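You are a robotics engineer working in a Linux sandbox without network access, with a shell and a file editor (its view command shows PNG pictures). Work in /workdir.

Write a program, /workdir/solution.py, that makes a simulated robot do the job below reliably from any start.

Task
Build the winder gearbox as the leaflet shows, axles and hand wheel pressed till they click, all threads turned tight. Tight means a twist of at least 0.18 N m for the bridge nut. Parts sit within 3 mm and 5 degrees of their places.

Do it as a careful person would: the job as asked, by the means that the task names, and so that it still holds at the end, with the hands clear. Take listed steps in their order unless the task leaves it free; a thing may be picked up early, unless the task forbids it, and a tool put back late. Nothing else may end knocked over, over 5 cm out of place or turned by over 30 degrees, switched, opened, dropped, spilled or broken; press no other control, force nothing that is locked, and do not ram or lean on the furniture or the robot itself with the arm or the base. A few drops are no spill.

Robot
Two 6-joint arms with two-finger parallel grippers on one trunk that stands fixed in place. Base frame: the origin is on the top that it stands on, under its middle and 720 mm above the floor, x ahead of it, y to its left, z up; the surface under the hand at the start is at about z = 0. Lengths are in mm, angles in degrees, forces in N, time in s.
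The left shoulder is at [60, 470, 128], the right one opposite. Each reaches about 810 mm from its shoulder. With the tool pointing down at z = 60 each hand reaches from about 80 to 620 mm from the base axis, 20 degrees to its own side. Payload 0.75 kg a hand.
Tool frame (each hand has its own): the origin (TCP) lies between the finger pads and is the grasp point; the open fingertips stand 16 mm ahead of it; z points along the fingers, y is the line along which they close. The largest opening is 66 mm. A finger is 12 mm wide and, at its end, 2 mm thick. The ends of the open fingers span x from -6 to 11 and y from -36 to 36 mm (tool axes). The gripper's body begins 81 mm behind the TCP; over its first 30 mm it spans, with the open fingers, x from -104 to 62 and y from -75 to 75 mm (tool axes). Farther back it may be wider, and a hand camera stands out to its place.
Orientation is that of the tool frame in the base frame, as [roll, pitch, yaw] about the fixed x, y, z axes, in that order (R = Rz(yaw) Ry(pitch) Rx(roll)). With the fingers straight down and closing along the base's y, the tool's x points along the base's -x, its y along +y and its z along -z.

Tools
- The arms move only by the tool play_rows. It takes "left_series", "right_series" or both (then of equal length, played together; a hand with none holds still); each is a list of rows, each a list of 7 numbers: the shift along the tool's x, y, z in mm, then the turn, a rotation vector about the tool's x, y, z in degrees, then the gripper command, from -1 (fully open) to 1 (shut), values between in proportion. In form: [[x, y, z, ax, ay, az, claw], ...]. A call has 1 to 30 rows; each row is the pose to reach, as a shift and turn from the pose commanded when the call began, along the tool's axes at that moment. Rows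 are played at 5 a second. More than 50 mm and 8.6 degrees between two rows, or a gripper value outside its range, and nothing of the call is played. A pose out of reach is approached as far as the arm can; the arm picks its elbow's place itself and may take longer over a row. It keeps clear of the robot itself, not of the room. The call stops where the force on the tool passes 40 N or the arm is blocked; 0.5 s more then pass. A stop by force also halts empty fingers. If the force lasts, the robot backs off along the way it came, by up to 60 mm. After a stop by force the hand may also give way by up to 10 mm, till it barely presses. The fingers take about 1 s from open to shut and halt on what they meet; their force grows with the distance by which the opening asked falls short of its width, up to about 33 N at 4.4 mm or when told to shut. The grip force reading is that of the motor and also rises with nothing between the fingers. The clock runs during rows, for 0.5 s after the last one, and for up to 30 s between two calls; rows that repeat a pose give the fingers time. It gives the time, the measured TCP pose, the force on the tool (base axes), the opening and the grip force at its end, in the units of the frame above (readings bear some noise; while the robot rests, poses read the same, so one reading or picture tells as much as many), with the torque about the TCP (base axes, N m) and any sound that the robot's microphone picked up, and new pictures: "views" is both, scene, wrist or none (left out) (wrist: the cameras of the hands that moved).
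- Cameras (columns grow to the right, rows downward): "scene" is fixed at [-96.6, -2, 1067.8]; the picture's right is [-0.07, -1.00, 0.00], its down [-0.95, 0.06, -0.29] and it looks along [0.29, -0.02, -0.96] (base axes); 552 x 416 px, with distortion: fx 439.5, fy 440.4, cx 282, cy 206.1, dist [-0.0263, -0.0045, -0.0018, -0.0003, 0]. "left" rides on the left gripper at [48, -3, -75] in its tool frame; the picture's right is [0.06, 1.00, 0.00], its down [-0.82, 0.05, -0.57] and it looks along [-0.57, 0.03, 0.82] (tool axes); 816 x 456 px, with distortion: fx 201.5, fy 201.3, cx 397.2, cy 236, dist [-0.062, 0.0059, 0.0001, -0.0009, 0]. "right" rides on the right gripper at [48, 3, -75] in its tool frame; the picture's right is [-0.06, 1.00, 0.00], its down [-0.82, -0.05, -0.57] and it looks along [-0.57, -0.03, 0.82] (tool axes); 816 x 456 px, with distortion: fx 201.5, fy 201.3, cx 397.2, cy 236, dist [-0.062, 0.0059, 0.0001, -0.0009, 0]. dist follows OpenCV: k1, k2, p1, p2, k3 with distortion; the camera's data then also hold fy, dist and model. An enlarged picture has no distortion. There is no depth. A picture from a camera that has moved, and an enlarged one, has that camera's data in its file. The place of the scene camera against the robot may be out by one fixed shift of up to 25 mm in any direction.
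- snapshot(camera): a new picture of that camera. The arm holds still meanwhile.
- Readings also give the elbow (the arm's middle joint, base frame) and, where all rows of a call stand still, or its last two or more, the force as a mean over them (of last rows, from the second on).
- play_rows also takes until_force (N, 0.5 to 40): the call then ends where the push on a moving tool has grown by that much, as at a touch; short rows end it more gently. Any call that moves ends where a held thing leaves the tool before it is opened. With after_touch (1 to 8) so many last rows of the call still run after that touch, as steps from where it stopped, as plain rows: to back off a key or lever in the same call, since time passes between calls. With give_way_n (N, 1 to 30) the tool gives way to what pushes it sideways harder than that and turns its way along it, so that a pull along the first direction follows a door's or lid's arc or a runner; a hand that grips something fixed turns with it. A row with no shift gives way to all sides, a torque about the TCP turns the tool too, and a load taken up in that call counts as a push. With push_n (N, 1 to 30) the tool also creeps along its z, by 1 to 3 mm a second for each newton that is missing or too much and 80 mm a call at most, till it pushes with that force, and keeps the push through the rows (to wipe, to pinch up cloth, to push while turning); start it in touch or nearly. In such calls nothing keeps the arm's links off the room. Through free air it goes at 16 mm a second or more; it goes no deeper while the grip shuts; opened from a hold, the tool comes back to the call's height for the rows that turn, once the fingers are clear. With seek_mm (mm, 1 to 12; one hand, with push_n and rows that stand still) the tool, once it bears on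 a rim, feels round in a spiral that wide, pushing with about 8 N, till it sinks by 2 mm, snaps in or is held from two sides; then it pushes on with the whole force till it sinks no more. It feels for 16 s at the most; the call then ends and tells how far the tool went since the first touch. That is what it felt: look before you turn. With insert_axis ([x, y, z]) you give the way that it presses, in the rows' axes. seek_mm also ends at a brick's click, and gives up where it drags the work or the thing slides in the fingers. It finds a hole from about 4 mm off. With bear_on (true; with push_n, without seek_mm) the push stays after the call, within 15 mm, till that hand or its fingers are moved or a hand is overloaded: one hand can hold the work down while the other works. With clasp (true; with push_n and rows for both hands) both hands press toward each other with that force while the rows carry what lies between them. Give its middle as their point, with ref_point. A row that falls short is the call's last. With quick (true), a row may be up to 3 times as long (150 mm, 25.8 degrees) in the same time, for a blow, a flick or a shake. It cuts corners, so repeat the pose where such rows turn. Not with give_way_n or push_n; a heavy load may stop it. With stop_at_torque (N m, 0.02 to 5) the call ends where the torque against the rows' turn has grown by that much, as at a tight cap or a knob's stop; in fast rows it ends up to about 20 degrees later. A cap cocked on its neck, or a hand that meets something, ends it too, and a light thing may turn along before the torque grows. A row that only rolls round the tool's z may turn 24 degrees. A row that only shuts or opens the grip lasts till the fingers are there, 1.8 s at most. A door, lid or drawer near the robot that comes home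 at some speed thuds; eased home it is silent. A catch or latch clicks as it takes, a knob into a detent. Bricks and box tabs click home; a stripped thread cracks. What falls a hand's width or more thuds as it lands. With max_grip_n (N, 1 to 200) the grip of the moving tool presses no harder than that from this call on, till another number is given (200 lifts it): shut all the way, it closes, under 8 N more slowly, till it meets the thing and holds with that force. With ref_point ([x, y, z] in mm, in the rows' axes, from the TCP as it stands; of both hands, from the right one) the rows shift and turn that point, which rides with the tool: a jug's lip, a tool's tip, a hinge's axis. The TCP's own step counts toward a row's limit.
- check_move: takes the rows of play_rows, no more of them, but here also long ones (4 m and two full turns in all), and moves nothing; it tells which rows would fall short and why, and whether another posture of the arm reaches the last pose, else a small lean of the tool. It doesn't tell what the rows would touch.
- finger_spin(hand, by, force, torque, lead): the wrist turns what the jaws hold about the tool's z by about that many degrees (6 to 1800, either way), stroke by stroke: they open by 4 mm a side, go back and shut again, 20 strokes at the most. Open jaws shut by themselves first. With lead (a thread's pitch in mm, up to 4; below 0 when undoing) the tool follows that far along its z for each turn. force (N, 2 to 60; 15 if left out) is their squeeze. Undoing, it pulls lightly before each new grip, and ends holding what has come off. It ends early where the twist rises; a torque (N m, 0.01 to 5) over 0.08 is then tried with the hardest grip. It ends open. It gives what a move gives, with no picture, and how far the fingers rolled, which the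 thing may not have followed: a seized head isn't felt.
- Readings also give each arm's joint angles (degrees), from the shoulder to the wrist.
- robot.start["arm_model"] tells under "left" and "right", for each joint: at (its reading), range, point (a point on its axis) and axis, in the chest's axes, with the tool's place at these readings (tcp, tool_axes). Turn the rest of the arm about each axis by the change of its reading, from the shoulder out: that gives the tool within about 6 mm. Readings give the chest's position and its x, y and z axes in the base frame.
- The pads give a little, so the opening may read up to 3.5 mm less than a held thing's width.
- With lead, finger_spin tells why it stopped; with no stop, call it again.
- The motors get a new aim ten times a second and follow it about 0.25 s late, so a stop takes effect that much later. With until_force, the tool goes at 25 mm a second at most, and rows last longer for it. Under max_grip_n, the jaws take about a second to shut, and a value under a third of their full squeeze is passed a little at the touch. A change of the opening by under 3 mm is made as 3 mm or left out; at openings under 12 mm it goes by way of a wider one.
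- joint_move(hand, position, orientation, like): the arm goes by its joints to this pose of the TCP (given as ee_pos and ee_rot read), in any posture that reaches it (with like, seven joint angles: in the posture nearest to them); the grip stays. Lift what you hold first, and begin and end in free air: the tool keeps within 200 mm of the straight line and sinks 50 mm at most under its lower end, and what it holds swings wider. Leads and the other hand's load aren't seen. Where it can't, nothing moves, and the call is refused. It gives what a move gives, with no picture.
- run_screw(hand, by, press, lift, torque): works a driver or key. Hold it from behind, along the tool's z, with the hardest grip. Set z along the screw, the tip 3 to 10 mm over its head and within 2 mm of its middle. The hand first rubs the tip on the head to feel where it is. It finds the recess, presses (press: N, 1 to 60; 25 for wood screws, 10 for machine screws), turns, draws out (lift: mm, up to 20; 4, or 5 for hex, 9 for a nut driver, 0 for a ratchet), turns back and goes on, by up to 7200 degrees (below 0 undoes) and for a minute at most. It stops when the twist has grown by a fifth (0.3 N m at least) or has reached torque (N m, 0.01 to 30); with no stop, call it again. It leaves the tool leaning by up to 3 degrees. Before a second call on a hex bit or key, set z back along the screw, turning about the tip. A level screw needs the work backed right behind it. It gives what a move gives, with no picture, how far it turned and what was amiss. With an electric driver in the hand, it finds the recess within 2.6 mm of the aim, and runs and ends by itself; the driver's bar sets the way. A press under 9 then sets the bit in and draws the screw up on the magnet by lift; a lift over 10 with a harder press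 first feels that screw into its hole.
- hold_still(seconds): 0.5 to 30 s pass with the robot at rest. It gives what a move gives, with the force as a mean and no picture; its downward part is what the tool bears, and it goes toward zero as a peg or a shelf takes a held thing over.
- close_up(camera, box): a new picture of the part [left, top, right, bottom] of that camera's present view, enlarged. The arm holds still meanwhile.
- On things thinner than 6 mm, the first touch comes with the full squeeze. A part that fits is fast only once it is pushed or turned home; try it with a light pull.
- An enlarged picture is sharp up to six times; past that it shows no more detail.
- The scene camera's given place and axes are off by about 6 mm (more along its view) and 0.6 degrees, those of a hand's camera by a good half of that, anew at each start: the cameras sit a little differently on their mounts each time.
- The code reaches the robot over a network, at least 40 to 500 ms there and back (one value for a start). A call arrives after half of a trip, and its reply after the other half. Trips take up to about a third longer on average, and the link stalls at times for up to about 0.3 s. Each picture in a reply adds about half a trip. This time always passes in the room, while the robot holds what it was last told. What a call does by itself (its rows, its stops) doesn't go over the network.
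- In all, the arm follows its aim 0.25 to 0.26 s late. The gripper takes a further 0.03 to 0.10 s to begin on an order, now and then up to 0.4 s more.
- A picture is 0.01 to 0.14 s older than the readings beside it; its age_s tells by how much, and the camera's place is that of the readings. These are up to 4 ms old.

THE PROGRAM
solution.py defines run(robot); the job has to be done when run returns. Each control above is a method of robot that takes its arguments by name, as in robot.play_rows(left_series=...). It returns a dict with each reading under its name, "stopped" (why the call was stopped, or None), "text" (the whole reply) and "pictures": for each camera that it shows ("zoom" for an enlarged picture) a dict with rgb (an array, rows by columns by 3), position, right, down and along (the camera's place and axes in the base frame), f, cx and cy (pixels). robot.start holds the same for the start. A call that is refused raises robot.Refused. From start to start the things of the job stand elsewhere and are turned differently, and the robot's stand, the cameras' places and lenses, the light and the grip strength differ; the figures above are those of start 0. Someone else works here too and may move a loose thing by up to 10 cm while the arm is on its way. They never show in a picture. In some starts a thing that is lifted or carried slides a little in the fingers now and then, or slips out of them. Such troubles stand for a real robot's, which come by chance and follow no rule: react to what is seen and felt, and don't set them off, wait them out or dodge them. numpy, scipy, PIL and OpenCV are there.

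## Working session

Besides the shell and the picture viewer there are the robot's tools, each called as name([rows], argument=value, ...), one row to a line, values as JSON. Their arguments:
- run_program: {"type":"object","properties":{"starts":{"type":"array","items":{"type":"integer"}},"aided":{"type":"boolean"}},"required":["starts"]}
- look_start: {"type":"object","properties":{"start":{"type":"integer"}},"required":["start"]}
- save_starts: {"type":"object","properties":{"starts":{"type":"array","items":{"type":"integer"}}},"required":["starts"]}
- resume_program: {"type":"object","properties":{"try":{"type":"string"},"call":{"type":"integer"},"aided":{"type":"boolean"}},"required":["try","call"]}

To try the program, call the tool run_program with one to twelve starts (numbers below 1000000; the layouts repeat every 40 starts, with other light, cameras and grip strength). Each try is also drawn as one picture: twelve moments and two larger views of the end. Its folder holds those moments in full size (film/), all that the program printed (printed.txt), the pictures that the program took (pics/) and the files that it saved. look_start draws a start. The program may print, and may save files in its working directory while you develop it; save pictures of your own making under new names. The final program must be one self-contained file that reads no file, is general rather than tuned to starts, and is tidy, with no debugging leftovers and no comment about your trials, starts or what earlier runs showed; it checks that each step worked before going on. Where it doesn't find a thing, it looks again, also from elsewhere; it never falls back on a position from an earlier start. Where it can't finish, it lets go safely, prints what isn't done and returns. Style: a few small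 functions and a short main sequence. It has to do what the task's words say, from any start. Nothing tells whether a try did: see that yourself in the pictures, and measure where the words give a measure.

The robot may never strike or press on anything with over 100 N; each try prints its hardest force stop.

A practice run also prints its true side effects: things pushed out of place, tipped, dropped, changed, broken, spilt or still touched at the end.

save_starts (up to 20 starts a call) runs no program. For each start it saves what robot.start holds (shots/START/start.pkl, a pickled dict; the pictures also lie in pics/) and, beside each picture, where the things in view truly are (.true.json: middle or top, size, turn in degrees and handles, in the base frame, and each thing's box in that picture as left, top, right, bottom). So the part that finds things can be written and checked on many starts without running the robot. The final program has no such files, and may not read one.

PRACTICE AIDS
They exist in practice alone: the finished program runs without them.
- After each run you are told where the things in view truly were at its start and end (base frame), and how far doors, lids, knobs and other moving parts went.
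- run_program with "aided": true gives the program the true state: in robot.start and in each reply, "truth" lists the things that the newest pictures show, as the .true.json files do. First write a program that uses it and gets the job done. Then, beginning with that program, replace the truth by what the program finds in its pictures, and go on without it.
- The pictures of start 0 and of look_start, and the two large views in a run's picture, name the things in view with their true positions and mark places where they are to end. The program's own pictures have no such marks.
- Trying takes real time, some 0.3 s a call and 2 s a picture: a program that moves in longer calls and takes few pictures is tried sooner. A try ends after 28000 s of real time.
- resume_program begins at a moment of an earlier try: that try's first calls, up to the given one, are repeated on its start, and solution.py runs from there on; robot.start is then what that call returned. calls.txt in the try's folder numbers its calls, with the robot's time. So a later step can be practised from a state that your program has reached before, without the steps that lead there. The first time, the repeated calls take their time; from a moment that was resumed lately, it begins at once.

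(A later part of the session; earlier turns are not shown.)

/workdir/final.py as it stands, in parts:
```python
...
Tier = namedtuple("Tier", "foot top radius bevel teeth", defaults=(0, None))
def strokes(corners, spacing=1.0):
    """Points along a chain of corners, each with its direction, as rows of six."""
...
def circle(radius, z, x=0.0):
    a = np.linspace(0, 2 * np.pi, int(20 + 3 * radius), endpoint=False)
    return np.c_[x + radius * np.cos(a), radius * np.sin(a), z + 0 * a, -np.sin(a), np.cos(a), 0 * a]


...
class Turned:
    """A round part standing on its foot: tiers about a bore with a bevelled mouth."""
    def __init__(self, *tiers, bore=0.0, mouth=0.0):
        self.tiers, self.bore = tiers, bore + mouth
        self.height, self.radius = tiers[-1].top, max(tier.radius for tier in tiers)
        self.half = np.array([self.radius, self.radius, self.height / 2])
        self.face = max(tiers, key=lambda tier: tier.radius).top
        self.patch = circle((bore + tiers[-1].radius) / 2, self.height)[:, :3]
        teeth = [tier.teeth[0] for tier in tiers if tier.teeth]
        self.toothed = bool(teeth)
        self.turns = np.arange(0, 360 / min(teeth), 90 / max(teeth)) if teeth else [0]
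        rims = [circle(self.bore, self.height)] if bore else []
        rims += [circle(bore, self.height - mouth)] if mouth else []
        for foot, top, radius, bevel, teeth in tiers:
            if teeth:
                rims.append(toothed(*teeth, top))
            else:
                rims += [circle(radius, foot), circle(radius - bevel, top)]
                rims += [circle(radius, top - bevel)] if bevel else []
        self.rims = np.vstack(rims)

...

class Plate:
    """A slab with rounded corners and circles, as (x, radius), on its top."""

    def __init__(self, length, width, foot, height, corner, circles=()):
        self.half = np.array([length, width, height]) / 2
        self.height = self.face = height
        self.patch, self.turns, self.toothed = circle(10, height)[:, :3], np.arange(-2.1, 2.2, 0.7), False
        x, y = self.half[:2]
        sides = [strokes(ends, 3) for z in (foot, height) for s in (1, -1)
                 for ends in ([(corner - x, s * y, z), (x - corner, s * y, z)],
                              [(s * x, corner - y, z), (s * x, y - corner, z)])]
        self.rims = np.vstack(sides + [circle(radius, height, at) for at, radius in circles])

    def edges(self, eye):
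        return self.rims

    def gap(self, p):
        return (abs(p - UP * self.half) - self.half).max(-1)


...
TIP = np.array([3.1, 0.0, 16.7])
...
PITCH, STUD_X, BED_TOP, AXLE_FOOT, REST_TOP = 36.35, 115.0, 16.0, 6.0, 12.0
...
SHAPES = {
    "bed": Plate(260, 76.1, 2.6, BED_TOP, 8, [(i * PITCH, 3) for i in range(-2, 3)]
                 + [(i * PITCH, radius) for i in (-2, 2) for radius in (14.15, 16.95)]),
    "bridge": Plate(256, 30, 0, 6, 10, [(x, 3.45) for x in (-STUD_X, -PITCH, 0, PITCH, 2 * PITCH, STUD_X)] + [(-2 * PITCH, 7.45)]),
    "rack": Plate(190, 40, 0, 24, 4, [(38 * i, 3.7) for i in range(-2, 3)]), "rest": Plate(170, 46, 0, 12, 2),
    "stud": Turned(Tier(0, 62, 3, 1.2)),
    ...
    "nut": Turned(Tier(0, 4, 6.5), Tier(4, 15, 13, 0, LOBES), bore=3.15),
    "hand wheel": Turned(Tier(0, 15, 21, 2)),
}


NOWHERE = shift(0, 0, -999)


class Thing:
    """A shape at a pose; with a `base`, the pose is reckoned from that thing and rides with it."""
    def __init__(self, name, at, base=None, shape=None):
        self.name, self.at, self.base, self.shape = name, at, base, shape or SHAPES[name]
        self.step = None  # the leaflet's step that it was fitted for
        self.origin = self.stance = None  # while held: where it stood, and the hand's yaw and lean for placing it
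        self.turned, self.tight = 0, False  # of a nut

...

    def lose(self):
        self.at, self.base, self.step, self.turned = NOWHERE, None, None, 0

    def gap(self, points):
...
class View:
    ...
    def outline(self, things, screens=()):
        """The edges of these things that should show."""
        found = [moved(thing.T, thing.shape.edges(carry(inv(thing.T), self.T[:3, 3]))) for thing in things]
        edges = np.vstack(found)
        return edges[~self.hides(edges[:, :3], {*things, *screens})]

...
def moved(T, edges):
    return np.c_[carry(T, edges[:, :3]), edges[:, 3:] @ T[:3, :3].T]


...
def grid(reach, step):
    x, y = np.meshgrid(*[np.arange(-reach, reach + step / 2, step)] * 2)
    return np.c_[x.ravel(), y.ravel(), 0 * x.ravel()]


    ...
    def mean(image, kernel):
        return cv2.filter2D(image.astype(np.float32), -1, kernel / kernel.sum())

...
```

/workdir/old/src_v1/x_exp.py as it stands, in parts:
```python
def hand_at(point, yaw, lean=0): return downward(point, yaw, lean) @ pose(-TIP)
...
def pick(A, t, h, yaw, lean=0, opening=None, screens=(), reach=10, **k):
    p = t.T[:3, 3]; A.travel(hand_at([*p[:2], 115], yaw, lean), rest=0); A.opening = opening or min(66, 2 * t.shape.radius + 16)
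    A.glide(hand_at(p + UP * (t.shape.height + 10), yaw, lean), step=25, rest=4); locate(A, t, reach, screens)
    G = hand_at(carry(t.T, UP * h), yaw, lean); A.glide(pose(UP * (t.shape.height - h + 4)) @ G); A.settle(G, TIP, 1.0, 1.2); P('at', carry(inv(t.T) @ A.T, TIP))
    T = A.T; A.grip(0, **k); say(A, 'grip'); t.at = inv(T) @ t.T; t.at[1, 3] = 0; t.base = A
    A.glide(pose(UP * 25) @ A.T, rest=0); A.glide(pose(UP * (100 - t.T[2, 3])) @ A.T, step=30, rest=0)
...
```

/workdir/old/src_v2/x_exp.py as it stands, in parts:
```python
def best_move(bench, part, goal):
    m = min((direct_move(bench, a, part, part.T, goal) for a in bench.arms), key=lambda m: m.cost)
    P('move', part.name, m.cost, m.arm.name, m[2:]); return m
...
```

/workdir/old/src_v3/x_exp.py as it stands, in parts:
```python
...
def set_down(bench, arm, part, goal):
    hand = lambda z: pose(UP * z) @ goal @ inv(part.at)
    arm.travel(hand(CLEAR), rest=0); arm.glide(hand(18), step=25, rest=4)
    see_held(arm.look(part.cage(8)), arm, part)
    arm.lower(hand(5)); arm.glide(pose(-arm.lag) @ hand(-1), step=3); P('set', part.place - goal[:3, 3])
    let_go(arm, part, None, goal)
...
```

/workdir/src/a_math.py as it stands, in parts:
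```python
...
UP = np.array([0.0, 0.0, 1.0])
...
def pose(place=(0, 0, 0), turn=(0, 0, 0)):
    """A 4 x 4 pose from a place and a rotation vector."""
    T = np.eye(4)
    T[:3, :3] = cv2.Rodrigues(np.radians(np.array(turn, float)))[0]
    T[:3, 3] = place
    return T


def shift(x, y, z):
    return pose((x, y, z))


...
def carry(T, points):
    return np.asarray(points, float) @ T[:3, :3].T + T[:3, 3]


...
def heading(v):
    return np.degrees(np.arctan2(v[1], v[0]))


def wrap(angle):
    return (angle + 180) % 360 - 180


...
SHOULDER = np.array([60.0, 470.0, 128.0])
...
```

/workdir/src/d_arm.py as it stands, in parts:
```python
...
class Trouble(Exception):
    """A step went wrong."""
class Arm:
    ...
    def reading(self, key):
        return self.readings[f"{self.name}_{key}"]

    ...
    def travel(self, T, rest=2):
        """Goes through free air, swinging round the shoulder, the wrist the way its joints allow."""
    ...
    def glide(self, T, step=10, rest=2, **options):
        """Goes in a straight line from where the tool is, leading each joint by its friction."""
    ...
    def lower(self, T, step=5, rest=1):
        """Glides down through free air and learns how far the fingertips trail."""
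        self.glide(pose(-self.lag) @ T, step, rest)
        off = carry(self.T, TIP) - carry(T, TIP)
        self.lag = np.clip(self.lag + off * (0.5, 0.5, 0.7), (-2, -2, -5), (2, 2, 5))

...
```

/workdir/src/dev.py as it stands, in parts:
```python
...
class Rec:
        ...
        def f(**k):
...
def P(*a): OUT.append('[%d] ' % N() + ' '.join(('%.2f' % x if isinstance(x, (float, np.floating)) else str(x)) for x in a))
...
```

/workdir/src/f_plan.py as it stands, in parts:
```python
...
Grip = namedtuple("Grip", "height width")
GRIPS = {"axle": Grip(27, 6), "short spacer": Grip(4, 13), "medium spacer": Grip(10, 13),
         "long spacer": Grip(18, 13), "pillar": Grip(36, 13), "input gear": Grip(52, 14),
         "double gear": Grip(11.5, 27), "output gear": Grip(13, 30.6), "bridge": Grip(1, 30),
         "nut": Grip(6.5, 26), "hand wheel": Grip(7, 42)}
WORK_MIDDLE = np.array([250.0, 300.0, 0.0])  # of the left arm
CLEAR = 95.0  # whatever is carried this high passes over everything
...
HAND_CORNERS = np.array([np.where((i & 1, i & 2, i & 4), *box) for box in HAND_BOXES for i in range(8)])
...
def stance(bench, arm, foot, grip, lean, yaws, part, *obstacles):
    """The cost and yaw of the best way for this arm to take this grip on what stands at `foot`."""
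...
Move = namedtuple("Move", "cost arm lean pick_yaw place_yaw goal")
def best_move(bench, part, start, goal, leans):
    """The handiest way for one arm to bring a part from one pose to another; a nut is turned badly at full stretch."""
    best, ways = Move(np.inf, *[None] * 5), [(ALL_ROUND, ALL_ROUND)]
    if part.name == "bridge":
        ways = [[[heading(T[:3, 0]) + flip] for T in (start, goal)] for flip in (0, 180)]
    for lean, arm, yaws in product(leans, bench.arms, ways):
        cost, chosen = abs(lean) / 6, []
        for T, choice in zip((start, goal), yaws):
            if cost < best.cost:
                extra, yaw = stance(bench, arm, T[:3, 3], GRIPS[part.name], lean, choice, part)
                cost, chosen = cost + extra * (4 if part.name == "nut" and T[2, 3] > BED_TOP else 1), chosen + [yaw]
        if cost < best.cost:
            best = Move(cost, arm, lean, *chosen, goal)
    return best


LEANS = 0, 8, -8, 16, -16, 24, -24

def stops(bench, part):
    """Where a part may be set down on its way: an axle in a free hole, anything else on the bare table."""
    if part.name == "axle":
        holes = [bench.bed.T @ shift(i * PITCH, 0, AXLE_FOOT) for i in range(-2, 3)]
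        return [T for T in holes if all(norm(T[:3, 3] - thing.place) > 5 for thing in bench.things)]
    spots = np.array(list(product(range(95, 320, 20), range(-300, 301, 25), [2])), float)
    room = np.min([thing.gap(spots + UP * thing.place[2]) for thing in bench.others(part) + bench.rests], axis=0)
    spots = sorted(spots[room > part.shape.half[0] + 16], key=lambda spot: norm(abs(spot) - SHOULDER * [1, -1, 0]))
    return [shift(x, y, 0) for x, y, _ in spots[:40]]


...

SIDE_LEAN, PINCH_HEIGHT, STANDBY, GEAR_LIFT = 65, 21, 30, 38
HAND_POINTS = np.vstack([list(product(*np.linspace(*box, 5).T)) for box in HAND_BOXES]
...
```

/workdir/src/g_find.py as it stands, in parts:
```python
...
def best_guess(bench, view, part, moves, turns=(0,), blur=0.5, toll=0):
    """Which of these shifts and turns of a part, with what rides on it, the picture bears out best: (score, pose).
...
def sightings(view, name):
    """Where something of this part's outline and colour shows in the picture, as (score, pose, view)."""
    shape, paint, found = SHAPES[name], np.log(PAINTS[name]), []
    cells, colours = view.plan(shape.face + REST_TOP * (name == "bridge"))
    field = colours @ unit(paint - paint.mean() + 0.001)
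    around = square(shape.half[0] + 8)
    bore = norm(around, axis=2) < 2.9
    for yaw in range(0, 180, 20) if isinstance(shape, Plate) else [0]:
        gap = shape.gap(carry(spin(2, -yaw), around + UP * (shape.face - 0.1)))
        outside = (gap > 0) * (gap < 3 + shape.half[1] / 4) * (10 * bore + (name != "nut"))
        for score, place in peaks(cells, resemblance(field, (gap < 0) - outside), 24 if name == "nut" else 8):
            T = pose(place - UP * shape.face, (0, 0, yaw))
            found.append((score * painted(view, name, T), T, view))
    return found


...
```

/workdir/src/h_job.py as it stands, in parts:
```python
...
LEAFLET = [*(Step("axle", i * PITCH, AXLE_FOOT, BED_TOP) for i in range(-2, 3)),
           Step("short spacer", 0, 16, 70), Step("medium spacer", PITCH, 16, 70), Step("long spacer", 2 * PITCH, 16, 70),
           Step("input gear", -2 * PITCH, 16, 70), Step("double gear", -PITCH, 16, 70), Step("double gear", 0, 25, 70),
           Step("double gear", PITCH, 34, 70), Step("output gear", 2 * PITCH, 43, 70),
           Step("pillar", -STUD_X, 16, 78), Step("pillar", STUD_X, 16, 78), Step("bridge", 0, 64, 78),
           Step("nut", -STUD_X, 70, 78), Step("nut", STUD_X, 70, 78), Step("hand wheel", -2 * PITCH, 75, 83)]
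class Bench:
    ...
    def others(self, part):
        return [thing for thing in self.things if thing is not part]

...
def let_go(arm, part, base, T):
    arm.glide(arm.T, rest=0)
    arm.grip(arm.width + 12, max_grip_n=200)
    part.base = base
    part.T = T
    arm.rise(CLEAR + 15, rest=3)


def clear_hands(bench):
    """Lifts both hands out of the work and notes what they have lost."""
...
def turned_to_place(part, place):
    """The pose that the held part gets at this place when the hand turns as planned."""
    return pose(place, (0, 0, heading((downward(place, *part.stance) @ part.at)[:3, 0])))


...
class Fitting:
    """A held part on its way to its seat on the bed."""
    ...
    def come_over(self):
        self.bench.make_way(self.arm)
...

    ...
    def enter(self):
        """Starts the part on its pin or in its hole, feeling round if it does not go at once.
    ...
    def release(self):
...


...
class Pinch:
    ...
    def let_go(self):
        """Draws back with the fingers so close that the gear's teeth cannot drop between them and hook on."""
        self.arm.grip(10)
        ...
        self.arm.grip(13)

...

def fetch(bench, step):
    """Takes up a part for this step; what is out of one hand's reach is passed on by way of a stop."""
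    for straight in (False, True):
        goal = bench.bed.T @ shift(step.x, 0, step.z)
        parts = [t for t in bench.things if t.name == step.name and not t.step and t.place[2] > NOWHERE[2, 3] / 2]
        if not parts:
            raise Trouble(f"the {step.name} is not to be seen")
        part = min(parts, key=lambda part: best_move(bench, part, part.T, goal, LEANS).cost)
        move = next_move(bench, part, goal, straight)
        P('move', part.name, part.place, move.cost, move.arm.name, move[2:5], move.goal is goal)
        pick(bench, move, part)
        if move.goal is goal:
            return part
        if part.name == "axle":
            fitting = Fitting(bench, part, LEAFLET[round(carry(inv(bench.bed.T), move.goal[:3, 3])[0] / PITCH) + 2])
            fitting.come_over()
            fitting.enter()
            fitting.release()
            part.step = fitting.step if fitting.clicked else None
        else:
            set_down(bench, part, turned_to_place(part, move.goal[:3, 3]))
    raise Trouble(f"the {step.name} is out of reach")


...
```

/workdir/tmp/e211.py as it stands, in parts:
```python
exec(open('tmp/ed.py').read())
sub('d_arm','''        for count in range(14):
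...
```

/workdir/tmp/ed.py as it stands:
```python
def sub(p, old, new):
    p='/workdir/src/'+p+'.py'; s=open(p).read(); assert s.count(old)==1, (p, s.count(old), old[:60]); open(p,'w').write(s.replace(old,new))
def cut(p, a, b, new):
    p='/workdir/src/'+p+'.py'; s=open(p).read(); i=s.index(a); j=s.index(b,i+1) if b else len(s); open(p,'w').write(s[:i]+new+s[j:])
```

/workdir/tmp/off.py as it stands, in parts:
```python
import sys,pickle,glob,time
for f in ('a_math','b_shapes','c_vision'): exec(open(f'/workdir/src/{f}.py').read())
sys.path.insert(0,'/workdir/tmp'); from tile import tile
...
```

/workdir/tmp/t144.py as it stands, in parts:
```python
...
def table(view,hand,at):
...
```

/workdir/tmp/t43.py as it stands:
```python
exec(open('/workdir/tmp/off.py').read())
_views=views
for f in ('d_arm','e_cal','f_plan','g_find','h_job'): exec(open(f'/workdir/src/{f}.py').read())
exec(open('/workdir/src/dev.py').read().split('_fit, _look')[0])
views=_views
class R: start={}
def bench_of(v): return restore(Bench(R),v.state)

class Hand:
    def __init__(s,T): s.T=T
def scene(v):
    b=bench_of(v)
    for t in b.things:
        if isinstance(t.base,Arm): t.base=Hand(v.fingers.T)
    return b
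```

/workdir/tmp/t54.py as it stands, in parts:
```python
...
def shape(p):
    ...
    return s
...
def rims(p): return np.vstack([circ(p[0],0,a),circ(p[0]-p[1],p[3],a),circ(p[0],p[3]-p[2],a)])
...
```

```bash
cd /workdir && cat > tmp/e220.py <<'EOF'
exec(open('tmp/ed.py').read())
sub('b_shapes','''        self.patch = circle((bore + tiers[-1].radius) / 2, self.height)[:, :3]
        teeth = [tier.teeth[0] for tier in tiers if tier.teeth]
        self.toothed = bool(teeth)
''','''        self.body = max(tiers, key=lambda tier: (tier.top - tier.foot) * tier.radius ** 2)
        self.middle = (self.body.foot + self.body.top) / 2
        self.patch = circle((bore + tiers[-1].radius) / 2, self.height)[:, :3]
        teeth = [tier.teeth[0] for tier in tiers if tier.teeth]
        self.toothed, self.yaws = bool(teeth), [0]
''')
sub('b_shapes','''class Plate:
''','''class Lying:
    """A round part on its side, with its foot toward x and the middle of its body over the origin."""

    def __init__(self, shape):
        foot, top, radius = self.body[:3] if False else shape.body[:3]
        self.solid, self.body = Turned(*(Tier(*tier[:4]) for tier in shape.tiers)), shape.body
        self.face = self.middle = (shape.radius + radius) / 2
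        slope = heading((top - foot, shape.radius - radius))
        self.at = pose(UP * self.middle, (0, -90 - slope, 0)) @ shift(0, 0, -shape.middle)
        self.rims = carry(self.at, self.solid.rims[:, :3])
        self.half, self.height = abs(self.rims).max(0), self.middle + radius
        self.patch = carry(self.at, strokes([(radius, 0, foot + 1), (radius, 0, top - 1)])[:, :3])
        self.toothed, self.turns, self.yaws = False, range(-12, 13, 3), range(0, 360, 20)

    def edges(self, eye):
        return moved(self.at, self.solid.edges(carry(inv(self.at), eye)))

    def gap(self, p):
        return self.solid.gap(carry(inv(self.at), p))


def upturned(shape, bore=3.15):
    tiers = [Tier(shape.height - top, shape.height - foot, *rest) for foot, top, *rest in shape.tiers]
    return Turned(*tiers[::-1], bore=bore)


class Plate:
'''.replace('self.body[:3] if False else ',''))
sub('b_shapes','''        self.patch, self.turns, self.toothed = circle(10, height)[:, :3], np.arange(-2.1, 2.2, 0.7), False
''','''        self.patch = circle(10, height)[:, :3]
        self.toothed, self.turns, self.yaws = False, np.arange(-2.1, 2.2, 0.7), range(0, 180, 20)
''')
sub('b_shapes','''    "hand wheel": Turned(Tier(0, 15, 21, 2)),
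}

''','''    "hand wheel": Turned(Tier(0, 15, 21, 2)),
}
FALLEN = {"lying " + name: Lying(shape) for name, shape in SHAPES.items() if isinstance(shape, Turned)}
FALLEN.update({"upturned " + name: upturned(SHAPES[name], bore)
               for name, bore in (("double gear", 3.15), ("output gear", 3.15), ("nut", 3.15), ("hand wheel", 5))})
SHAPES.update(FALLEN)
''')
sub('b_shapes','''        self.name, self.at, self.base, self.shape = name, at, base, shape or SHAPES[name]
''','''        self.name, self.at, self.base, self.shape = name, at, base, shape or SHAPES[name]
        self.kind = re.sub("^(lying|upturned) ", "", name)  # its name when upright
''')
sub('b_shapes','''    def lose(self):
        self.at, self.base, self.step, self.turned = NOWHERE, None, None, 0
''','''    def take_for(self, name):
        self.name, self.shape = name, SHAPES[name]

    def lose(self):
        self.at, self.base, self.step, self.turned = NOWHERE, None, None, 0
        self.take_for(self.kind)
''')
sub('f_plan','''WORK_MIDDLE =''','''GRIPS.update({name: Grip(max(2, shape.middle - 3), 2 * shape.body.radius) for name, shape in FALLEN.items()})
WORK_MIDDLE =''')
sub('f_plan','''    if part.name == "bridge":
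        ways = [[[heading''','''    if len(part.shape.yaws) > 1:
        ways = [[[heading''')
sub('f_plan','''def stops(bench, part):
    """Where a part may be set down on its way: an axle in a free hole, anything else on the bare table."""
    if part.name == "axle":
        holes = [bench.bed.T @ shift(i * PITCH, 0, AXLE_FOOT) for i in range(-2, 3)]
        return [T for T in holes if all(norm(T[:3, 3] - thing.place) > 5 for thing in bench.things)]
    spots = np.array(list(product(range(95, 320, 20), range(-300, 301, 25), [2])), float)
    room = np.min([thing.gap(spots + UP * thing.place[2]) for thing in bench.others(part) + bench.rests], axis=0)
    spots = sorted(spots[room > part.shape.half[0] + 16], key=lambda spot: norm(abs(spot) - SHOULDER * [1, -1, 0]))
    return [shift(x, y, 0) for x, y, _ in spots[:40]]
''','''def free_holes(bench, plate, pitch):
    holes = [plate.T @ shift(i * pitch, 0, AXLE_FOOT) for i in range(-2, 3)]
    return [T for T in holes if all(norm(T[:3, 3] - thing.place) > 5 for thing in bench.things)]


def bare_spots(bench, part, spots, margin):
    """Those of these spots on the table that have room for the part, as poses."""
    spots = np.array([(x, y, 2.0) for x, y in spots])
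    room = np.min([thing.gap(spots + UP * thing.place[2]) for thing in bench.others(part) + bench.rests], axis=0)
    return [shift(x, y, 0) for x, y, _ in spots[room > part.shape.half[0] + margin]]


def stops(bench, part):
    """Where a part may be set down on its way: an axle in a free hole, anything else on the bare table."""
    if part.name == "axle":
        return free_holes(bench, bench.bed, PITCH)
    spots = sorted(product(range(95, 320, 20), range(-300, 301, 25)), key=lambda spot: norm(np.abs(spot) + SHOULDER[:2] * (-1, 1)))
    return bare_spots(bench, part, spots, 16)[:40]
''')
sub('f_plan','''SIDE_LEAN, PINCH''','''def room_to_lean(bench, arm, part, height, lean, places):
    """At which of these places, and at what yaw, this arm best leans so far over: (cost, yaw, place)."""
    plates = [carry(thing.T, thing.shape.rims[:, :3]) for thing in bench.things + bench.rests if isinstance(thing.shape, Plate)]
    grip = Grip(height, GRIPS[part.name].width)
    options = [(*stance(bench, arm, T[:3, 3], grip, lean, range(0, 360, 20), part, *plates), T[:3, 3]) for T in places]
    return min(options, key=first, default=(np.inf, 0, None))


SIDE_LEAN, PINCH''')
sub('h_job','''    if part.name == "bridge":
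        yaw += wrap(2''','''    if len(part.shape.yaws) > 1:
        yaw += wrap(2''')
sub('h_job','''def fetch(bench, step):''','''def plant(bench, axle, place):
    """Stands the held axle in the bed's hole at this place, to be taken up again."""
    fitting = Fitting(bench, axle, LEAFLET[round(carry(inv(bench.bed.T), place)[0] / PITCH) + 2])
    fitting.come_over()
    fitting.enter()
    fitting.release()
    axle.step = fitting.step if fitting.clicked else None


def stand_up(bench, part):
    """Brings a fallen part to a bare spot, takes it there with the hand leaning one way and lets it go leaning the other.

    One that was upside down is let go just past its edge, and topples the rest of the way."""
    lying, axle = isinstance(part.shape, Lying), part.kind == "axle"
    early, late, height = (-35, 55, SHAPES[part.kind].middle) if lying else (-42, 74, 37)
    move = best_move(bench, part, part.T, part.T, LEANS)
    if move.cost == np.inf:
        raise Trouble(f"the {part.name} is out of reach")
    arm = move.arm
    spots = bare_spots(bench, part, product(range(110, 320, 40), range(-60 * arm.side, 500 * arm.side, 40 * arm.side)), 28)
    cost, yaw, place = room_to_lean(bench, arm, part, GRIPS[part.name].height, early, spots)
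    more, last_yaw, last_place = room_to_lean(bench, arm, part, height, late, free_holes(bench, bench.bed, PITCH) if axle else spots)
    P('stand up', part.name, move.cost, arm.name, cost, yaw, place, more, last_yaw, last_place)
    if cost + more > 30:
        raise Trouble(f"there is no room to stand the {part.kind} up")
    pick(bench, move._replace(place_yaw=yaw + (move.pick_yaw - heading(part.T[:3, 0])) * lying), part)
    set_down(bench, part, turned_to_place(part, place))
    pick(bench, Move(cost, arm, early, yaw, last_yaw, None), part)
    if axle:
        part.at, part.stance = part.at @ part.shape.at, (last_yaw, late)
        part.take_for("axle")
        plant(bench, part, last_place)
    else:
        T = hand_at(last_place, last_yaw, late)
        T = pose(-UP * carry(T, np.vstack([carry(part.at, part.shape.rims[:, :3]), HAND_CORNERS]))[:, 2].min()) @ T
        arm.travel(pose(UP * (CLEAR + 10)) @ T, rest=0)
        arm.glide(pose(UP * 18) @ T, step=25)
        arm.lower(pose(UP * 7) @ T)
        arm.glide(pose(UP * (-1 if lying else 3) - arm.lag) @ T, step=3)
        P('let go', carry(arm.T, TIP), carry(T, TIP), arm.reading('ft_force'), arm.q)
        let_go(arm, part, None, NOWHERE)
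        part.lose()
    clear_hands(bench)


def fetch(bench, step):''')
sub('h_job','''            fitting = Fitting(bench, part, LEAFLET[round(carry(inv(bench.bed.T), move.goal[:3, 3])[0] / PITCH) + 2])
            fitting.come_over()
            fitting.enter()
            fitting.release()
            part.step = fitting.step if fitting.clicked else None
''','''            plant(bench, part, move.goal[:3, 3])
''')
sub('g_find','''for yaw in range(0, 180, 20) if isinstance(shape, Plate) else [0]:''','''for yaw in shape.yaws:''')
EOF
python3 tmp/e220.py; python3 tmp/lint.py | grep -v "unused local" | head -3; cat src/x_exp.py; python3 - <<'EOF'
exec(open('/workdir/tmp/t43.py').read())
for n,s in FALLEN.items(): print(n,GRIPS[n],s.half,s.height,s.face,s.rims[:,2].min())
EOF
```

```text
undefined top above
unused: ['os', 'run', 'say', 'snap', 'time', 'truths']
unused attrs: []
LIMIT = 7
def snap(bench, arm, part, m=25, tag='done'):
    v = arm.look(part.cage(m)); mark(v, v.outline([part], bench.things), tag); return v
def truths(*names):
    for t in LOG[-1][2].get('truth') or []:
        if any(n in t['name'] for n in names): P('   truth', t['name'], t['centre'], t['size'], 'yaw', t['yaw'], 'tilt', t['tilt'], t.get('foot_top_z'))
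lying stud Grip(height=2, width=6) [31.  3.  6.] 6.0 3.0 0.017586128536919432
lying axle Grip(height=2, width=6) [31.4  3.   6. ] 6.0 3.0 0.017586128536919432
lying short spacer Grip(height=3.5, width=13.0) [ 4.5   6.49 13.  ] 13.0 6.5 0.02107749712763507
lying medium spacer Grip(height=3.5, width=13.0) [ 9.    6.49 13.  ] 13.0 6.5 0.02107749712763418
lying long spacer Grip(height=3.5, width=13.0) [13.5   6.49 13.  ] 13.0 6.5 0.02107749712763418
lying pillar Grip(height=3.5, width=13.0) [24.    6.49 13.  ] 13.0 6.5 0.021077497127633293
lying input gear Grip(height=7.35, width=14) [35.  13.7 28.3] 17.35 10.35 0.1061845243428845
lying double gear Grip(height=22.7, width=51.4) [13.  25.7 51.4] 51.4 25.7 0.013477875530266914
lying output gear Grip(height=22.7, width=51.4) [16.  25.7 51.4] 51.4 25.7 0.013477875530266914
lying nut Grip(height=10.0, width=26) [ 9.5 13.  26. ] 26.0 13.0 0.018424956202094833
lying hand wheel Grip(height=18.0, width=42) [ 7.5 21.  42. ] 42.0 21.0 0.015041148857040554
upturned double gear Grip(height=10.0, width=51.4) [25.7 25.7  8.5] 17 17 9.0
upturned output gear Grip(height=13.0, width=51.4) [25.7 25.7 10. ] 20 20 0.0
upturned nut Grip(height=2.5, width=26) [13.  13.   7.5] 15 11 11.0
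upturned hand wheel Grip(height=4.5, width=42) [21.  21.   7.5] 15 15 0.0
```

```bash
cd /workdir && cat > tmp/t147.py <<'EOF'
exec(open('/workdir/tmp/t43.py').read())
def P(*a): pass
import os
for run in sorted(os.listdir('/workdir/runs')):
    if run[:3] not in ('090','091'): continue
    V=[]; 
    for v in views(run):
        if v.who=='tour': V.append(v); continue
        if len(V)>=10:
            b=scene(v); V=V[-10:]
            present=[round(t.at[0,3]/38) for t in b.things if t.name=='axle' and t.base is b.rack]
            for t in [t for t in b.things if t.name=='axle' and t.base is b.rack]: b.things.remove(t)
            row=[]
            for i in range(-2,3):
                a=Thing('axle',shift(38*i,0,6),b.rack)
                sc=[best_guess(b,w,a,grid(3,0.8))[0] for w in V if len(w.outline([a],b.things))>100]
                row.append('%s%.2f/%.2f(%d)'%('*' if i in present else ' ',np.mean(sc) if sc else -1,max(sc+[0]),len(sc)))
            print(run,v.n,*row,flush=True)
        V=[]
        if v.n>500: break
EOF
timeout 550 python3 tmp/t147.py
```

```text
090_start40 63 *0.55/0.69(3) *0.51/0.68(3) *0.48/0.67(3) *0.50/0.62(3) *0.48/0.61(3)
090_start41 75 *0.56/0.64(3) *0.43/0.52(3) *0.60/0.64(3) *0.57/0.71(3) *0.63/0.72(3)
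090_start42 61 *0.52/0.65(3) *0.47/0.60(3) *0.47/0.56(2) *0.31/0.40(3) *0.39/0.55(3)
090_start43 75 *0.57/0.61(3) *0.56/0.60(4) *0.59/0.70(3) *0.60/0.71(3) *0.67/0.76(3)
090_start44 61 *0.55/0.61(3) *0.55/0.62(3) *0.56/0.67(3) *0.59/0.71(3) *0.60/0.65(3)
090_start45 61 *0.49/0.69(3) *0.44/0.62(3) *0.48/0.62(2) *0.57/0.67(3) *0.57/0.79(3)
090_start46 63 *0.76/0.83(4) *0.73/0.81(2) *0.65/0.78(2) *0.71/0.83(3) *0.74/0.82(3)
090_start47 73 *0.62/0.74(3) *0.60/0.72(3) *0.62/0.68(4) *0.55/0.66(3) *0.54/0.55(3)
091_start48 61 *0.60/0.69(3) *0.65/0.70(3) *0.63/0.70(2) *0.58/0.67(3) *0.66/0.69(3)
091_start48 462  0.15/0.23(2)  0.15/0.26(2)  0.08/0.08(2)  0.08/0.12(2)  0.09/0.13(2)
091_start49 62 *0.62/0.68(3) *0.53/0.70(3) *0.55/0.69(3) *0.60/0.71(3) *0.64/0.71(3)
091_start50 64 *0.52/0.58(2) *0.35/0.56(3) *0.42/0.51(2) *0.62/0.72(2) *0.57/0.70(3)
091_start51 61 *0.64/0.70(3) *0.55/0.61(3) *0.55/0.71(3) *0.57/0.69(3) *0.59/0.67(3)
091_start52 63 *0.68/0.72(3) *0.56/0.70(3) *0.60/0.70(3) *0.59/0.71(3) *0.66/0.79(3)
091_start53 65 *0.50/0.56(3) *0.60/0.64(3) *0.59/0.64(3) *0.57/0.65(3) *0.61/0.74(3)
091_start53 235  0.07/0.10(2)  0.17/0.22(2)  0.11/0.11(2)  0.16/0.19(2)  0.06/0.08(2)
091_start54 61 *0.66/0.77(3) *0.68/0.73(4) *0.61/0.76(3) *0.63/0.79(3) *0.60/0.78(3)
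091_start54 346  0.10/0.18(3)  0.12/0.15(2)  0.12/0.17(2)  0.15/0.23(3)  0.11/0.15(2)
091_start55 60 *0.65/0.79(4) *0.55/0.57(3) *0.60/0.67(3) *0.61/0.66(3) *0.64/0.66(3)
```

```bash
cd /workdir && wc -l src/*.py && cat src/g_find.py
```

```text
  121 src/a_math.py
  206 src/b_shapes.py
  156 src/c_vision.py
  232 src/d_arm.py
   82 src/dev.py
   86 src/e_cal.py
  168 src/f_plan.py
  267 src/g_find.py
  659 src/h_job.py
    6 src/x_exp.py
 1983 total


# ---------------------------------------------------------------- finding things

WHITE, TEAL = (1, 1, 1), (0.35, 0.61, 0.61)
PAINTS = {"rack": (0.73, 0.6, 0.45), "bridge": (0.78, 0.2, 0.22), "double gear": (1.03, 0.54, 0.32),
          "output gear": (0.34, 0.47, 0.83), "hand wheel": TEAL, "input gear": TEAL, "pillar": (0.7, 0.57, 0.27),
          "nut": (0.25, 0.25, 0.25), "long spacer": WHITE, "medium spacer": WHITE, "short spacer": WHITE}


def best_guess(bench, view, part, moves, turns=(0,), blur=0.5, toll=0):
    """Which of these shifts and turns of a part, with what rides on it, the picture bears out best: (score, pose).

    Each mm of a shift costs the `toll`."""
    family, options = bench.family(part), []
    screens = [thing for thing in bench.things if thing not in family and norm(thing.place - part.place) < 200]
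    for turn in turns:
        guess = [Thing(thing.name, part.T @ spin(2, turn) @ inv(part.T) @ thing.T) for thing in family]
        scores = match(view, view.outline(guess, screens * (part is not bench.bed)), moves, blur)
        scores -= toll * norm(moves, axis=1)
        options.append((scores.max(), pose(moves[scores.argmax()]) @ part.T @ spin(2, turn)))
    return max(options, key=first)


def suits(view, name, colours):
    """How well each of these colours suits this part, up to 1."""
    off = np.log(colours / view.white / PAINTS[name])
    return np.exp(-off.var(-1) / 0.2 ** 2 - off.mean(-1) ** 2 / 1.3 ** 2)


def painted(view, name, T):
    """How well the colour on top of what stands at T suits this part."""
    return suits(view, name, np.median(view.colours(carry(T, SHAPES[name].patch)), axis=0))


def sightings(view, name):
    """Where something of this part's outline and colour shows in the picture, as (score, pose, view)."""
    shape, paint, found = SHAPES[name], np.log(PAINTS[name]), []
    cells, colours = view.plan(shape.face + REST_TOP * (name == "bridge"))
    field = colours @ unit(paint - paint.mean() + 0.001)
    around = square(shape.half[0] + 8)
    bore = norm(around, axis=2) < 2.9
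    for yaw in shape.yaws:
        gap = shape.gap(carry(spin(2, -yaw), around + UP * (shape.face - 0.1)))
        outside = (gap > 0) * (gap < 3 + shape.half[1] / 4) * (10 * bore + (name != "nut"))
        for score, place in peaks(cells, resemblance(field, (gap < 0) - outside), 24 if name == "nut" else 8):
            T = pose(place - UP * shape.face, (0, 0, yaw))
            found.append((score * painted(view, name, T), T, view))
    return found


def slide_along(views, part):
    """Moves a plate along its length, on which its holes repeat, to where the pictures show its colour."""
    x = np.arange(-260, 260)
    line = carry(part.T, np.outer(x, (1, 0, 0)) + UP * part.shape.height)
    votes = sum(~view.hides(line, []) * (suits(view, part.name, view.colours(line)) - 0.25) for view in views)
    covered = np.convolve(np.sign(votes), np.ones(int(2 * part.shape.half[0])), "same")
    part.T = part.T @ shift(x[covered >= covered.max() - 1].mean(), 0, 0)


def refine(bench, views, view, part):
    """Fits a roughly placed part to a picture; a plate also to the others, and end for end."""
    plate = isinstance(part.shape, Plate)
    if plate:
        part.T = best_guess(bench, view, part, grid(24, 2), np.arange(-12, 13, 3), 1.2)[1]
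        slide_along(views, part)
        view = max(views, key=lambda view: len(view.outline([part])) - norm(view.T[:3, 3] - part.place) / 10)
    part.T = best_guess(bench, view, part, grid(5 + 3 * plate, 0.8), part.shape.turns)[1]
    if plate:
        ways = [[best_guess(bench, view, part, grid(4, 0.8), [turn])[0] for view in views] for turn in (0, 180)]
        part.T = part.T @ spin(2, 180 * np.sum(ways, axis=1).argmax())


def candidates(bench, views, part):
    """Poses that the part may have, the likeliest first, with how well all the pictures bear them out."""
    plate, tried, options = isinstance(part.shape, Plate), [], []
    for score, T, view in sorted((s for view in views for s in sightings(view, part.name)), key=first, reverse=True):
        if score < 0.2 or len(tried) == (4 if plate else 16):
            break
        if all(norm(T[:3, 3] - place) > 4 + 20 * plate for place in tried) and bench.is_free(T[:3, 3]):
            tried.append(T[:3, 3])
            part.T = T
            refine(bench, views, view, part)
            scores = [best_guess(bench, view, part, grid(4, 0.8))[0] * painted(view, part.name, part.T)
                      for view in views if not view.hides(carry(part.T, part.shape.patch), []).any()]
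            options.append((sum(scores) / (len(scores) + 1), part.T))
            part.T = NOWHERE
    return sorted(options, key=first, reverse=True)


def find_bed_again(bench, views):
    """Looks whether the bed has been pushed from its place."""
    bed, before = bench.bed, bench.bed.T
    view = max(views, key=lambda view: len(view.outline([bed])))
    there = best_guess(bench, view, bed, grid(5, 0.8), (-0.5, 0, 0.5))[0]
    P('bed there', there)
    if there < 0.7:
        bed.T = best_guess(bench, view, bed, grid(112, 4), np.arange(-45, 46, 3), 2.5)[1]
        score, T = best_guess(bench, view, bed, grid(6, 0.8), np.arange(-2, 2.1, 0.5))
        P('bed elsewhere', score, untwist(inv(before) @ T))
        bed.T = T if score > max(0.3, there + 0.1) else before


def survey(bench):
    """Finds the bed and all that stands loose on the table; what is in doubt gets a close look."""
    views, parts = list(bench.tour()), [thing for thing in bench.things if thing.name in PAINTS and thing.base is None]
    find_bed_again(bench, views)
    if any(map(bench.held, bench.arms)):
        return
    rack, along = bench.rack, bench.rack.T[:3, 0]
    for part in parts:
        part.lose()
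    for name in PAINTS:
        missing = [part for part in parts if part.name == name]
        for score, T in candidates(bench, views, missing[0]) if missing else ():
            if missing and score > 0.1 and bench.is_free(T[:3, 3]):
                missing[0].T = T
                P('found', name, score, T[:3, 3], heading(T[:3, 0]))
                if score > 0.22 and "spacer" not in name or name in GRIPS and confirm(bench, missing[0]):
                    bench.backdrop = max(bench.backdrop, missing.pop(0).place[0] + 38)
                else:
                    missing[0].T = NOWHERE
    if rack.T[:3, 0] @ along < 0:
        rack.T = rack.T @ spin(2, 180)
    bench.rests += [Thing("rest", part.T @ shift(0, 0, -REST_TOP)) for part in parts if part.name == "bridge"]


def confirm(bench, part):
    """Looks at a part from close by and from two sides, which shows whether it has the right height."""
    move, rays, top = best_move(bench, part, part.T, part.T, LEANS), [], part.place[2] + part.shape.height
    if move.cost > 30:
        return False
    arm, inward = move.arm, WORK_MIDDLE * [1, move.arm.side, 0] - part.place
    hover(bench, move, part)
    aside = min((pose(unit(inward) * 20) @ arm.T @ shift(0, y, 0) for y in (-90, 90)),
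                key=lambda T: min(strain(T, arm.side), 9) + crowding(clearance(T, arm.width, TRUNK, bench.backdrop)))
    for _ in range(2):
        if rays:
            arm.glide(aside, step=25, rest=4)
        if not locate(bench, arm, part, 12):
            return False
        rays.append((carry(arm.T, arm.mount[:3, 3]), part.place + UP * part.shape.height))
    (eye, seen), (other_eye, other_seen) = rays
    along = np.linalg.lstsq(np.c_[seen - eye, other_eye - other_seen], other_eye - eye, rcond=None)[0][0]
    meeting = eye + along * (seen - eye)
    P('confirm', meeting - UP * top)
    part.T = pose(meeting - UP * part.shape.height - part.place) @ part.T
    return abs(meeting[2] - top) < 4.5


def settle(bench, view, part, reach):
    """Fits a part that stands within `reach` of its place to a picture; returns whether it is there."""
    before, part.T = part.T, best_guess(bench, view, part, grid(reach, 0.8), part.shape.turns)[1]
    edges = view.outline(bench.family(part), bench.things)
    T, share = fit(view, part.T, edges, np.array([3, 3, 1, 0.3, 0.3, 3]), (1, 0.6, 0.4))
    part.T = pose(T[:3, 3], (0, 0, heading(T[:3, 0]))) if share > 0.25 else before
    return share > 0.25


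def locate(bench, arm, part, reach):
    """Looks for a part near its place; an axle, whose ends hardly show, is found by what it stands in."""
    view = arm.look(part.cage(reach + 3))
    if part.name == "axle":
        return settle(bench, view, part.base, reach) and settle(bench, view, part, 0.8)
    return settle(bench, view, part, reach)


def support(view, things, screens=()):
    """How well the picture bears out that these things stand where they are thought to, up to 1."""
    return match(view, view.outline(things, screens), np.zeros((1, 3)), 0.4)[0]


def see_bed(bench, view):
    """Finds the bed afresh in this picture."""
    bed, options = bench.bed, []
    before = bed.T
    for reach, turns in ((0, [0]), (12, [0]), (16, range(-4, 5))):
        bed.T = best_guess(bench, view, bed, grid(reach, 1), turns, toll=0.008)[1]
        edges = view.outline(bench.family(bed), bench.things)
        bed.T = fit(view, bed.T, edges, np.array([2, 2, 0.5, 0.1, 0.1, 0.5]), (2.5, 1.5, 1, 0.6, 0.4))[0]
        options.append((support(view, bench.family(bed), bench.things), bed.T))
        bed.T = before
        if options[-1][0] > (0.45 if reach else 0.7):
            break
    score, T = max(options, key=first)
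    P('  bed', score)
    if score < 0.3:
        raise Trouble("the bed is not where it was")
    bed.T = T


def see_held(view, part):
    """Checks how the part sits in the fingers, between which it may have slid, tipped or turned.

    A shift along the line of sight hardly shows, so it takes the strongest evidence; a rod's tilt shows at its ends."""
    hand, options = part.base.T, []
    before = part.at
    moves = np.array(list(product(np.arange(-7, 7.1, 0.5), [0], range(-9, 10)))) @ hand[:3, :3].T
    costs = norm(moves, axis=1) / 33 + (moves @ unit(part.place - view.T[:3, 3]) / 12) ** 2
    costs *= 1 if part.name in ("axle", "nut", "short spacer") else 0.25
    for tilt, turn in product(range(-15, 16, 3), part.shape.turns if part.shape.toothed else [0]):
        tipped = hand @ pose(TIP, (0, tilt, 0)) @ pose(-TIP) @ part.at @ spin(2, turn)
        edges = view.outline([Thing(part.name, tipped)])
        heights = carry(inv(tipped), edges[:, :3])[:, 2]
        ends = edges[(heights < 1.3) | (heights > 63.9)]
        scores = match(view, np.vstack([edges] + [ends] * 6 * (part.name in ("pillar", "axle"))), moves, 0.4) - costs
        options.append((scores.max() - abs(tilt) / 50, pose(moves[scores.argmax()]) @ tipped))
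    score, T = max(options, key=first)
    part.T = fit(view, T, view.outline([Thing(part.name, T)]), np.array([0.5, 0.5, 0.2, 0.3, 0.3, 3]), (0.8, 0.6, 0.4))[0]
    P('held', support(view, [part]), score, untwist(part.at @ inv(before))[3:], (part.at - before)[:3, 3])
    mark(view, view.outline([part]), 'held')


def see_slide(view, part):
    """Checks how far a softly held part has been pushed up between the fingers."""
    moves = np.outer(np.arange(10), part.T[:3, 2])
    scores = match(view, view.outline([part]), moves, 0.4)
    P('slide', scores)
    part.T = pose(moves[scores.argmax()]) @ part.T


def see_top(bench, view, part):
    """Finds the top of a standing axle, which leans till it has clicked: (score, how far off its place)."""
    edges, moves = view.outline([part], bench.others(part)), grid(8, 0.4)
    edges = edges[edges[:, 2] > part.place[2] + part.shape.height - 8]
    return max(zip(match(view, edges, moves, 0.4) - norm(moves, axis=1) / 100, moves), key=first)


def see_from_side(bench, arm):
    """Finds the bed from beside the input gear; returns how high above its seat that gear's teal begins."""
    x = LEAFLET[0].x
    view = arm.look(carry(bench.bed.T, list(product((x - 70, x + 120), [0], (-15, 75)))))
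    see_bed(bench, view)
    foot, heights = carry(bench.bed.T, (x, 0, BED_TOP)), np.arange(2, 46)
    front = foot + 12 * unit((view.T[:3, 3] - foot) * [1, 1, 0]) + UP * heights[:, None]
    red, green, _ = (view.colours(front) / view.white).T
    teal = green > 1.3 * red
    height = heights[np.argmax(np.cumsum(teal[::-1] - 0.5)[::-1])]
    mark(view, np.vstack([view.outline(bench.family(bench.bed), bench.things)[:, :3], front[teal]]), 'side')
    P('RES side', 'tip', carry(inv(bench.bed.T), carry(arm.T, TIP)) - (x, 0, 0), 'w', arm.width, 'gear', height)
    return height


def see_seated(bench, arm, part):
    """Checks that the part just let go stands on its seat, and notes how its teeth stand."""
    view = arm.look(part.cage(30))
    see_bed(bench, view)
    score, T = best_guess(bench, view, part, grid(1 + 1.5 * part.shape.toothed, 0.5), part.shape.turns, 0.4)
    if part.name == "axle":
        score = arm.snapped + see_top(bench, view, part)[0]
    P('seated', score)
    if score < 0.25:
        part.lose()
        raise Trouble(f"the {part.name} is not on its seat")
    if part.shape.toothed:
        see_teeth(bench, view, part, T)


def see_teeth(bench, view, part, T):
    """Notes how the teeth of a seated part stand that shows at about T."""
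    def teeth(turn):
        edges = view.outline([Thing(part.name, T @ spin(2, turn))], bench.others(part))
        return edges[norm(edges[:, :2] - T[:2, 3], axis=1) > 8]

    turn = max(np.arange(0, 30, 2.5), key=lambda turn: match(view, teeth(turn), grid(1.5, 0.5), 0.4).max())
    T = fit(view, T @ spin(2, turn), teeth(turn), np.array([1, 1, 0.5, 0.5, 0.5, 5]), (1, 0.6, 0.4))[0]
    part.T = pose(part.place, (0, 0, heading(T[:3, 0])))
```

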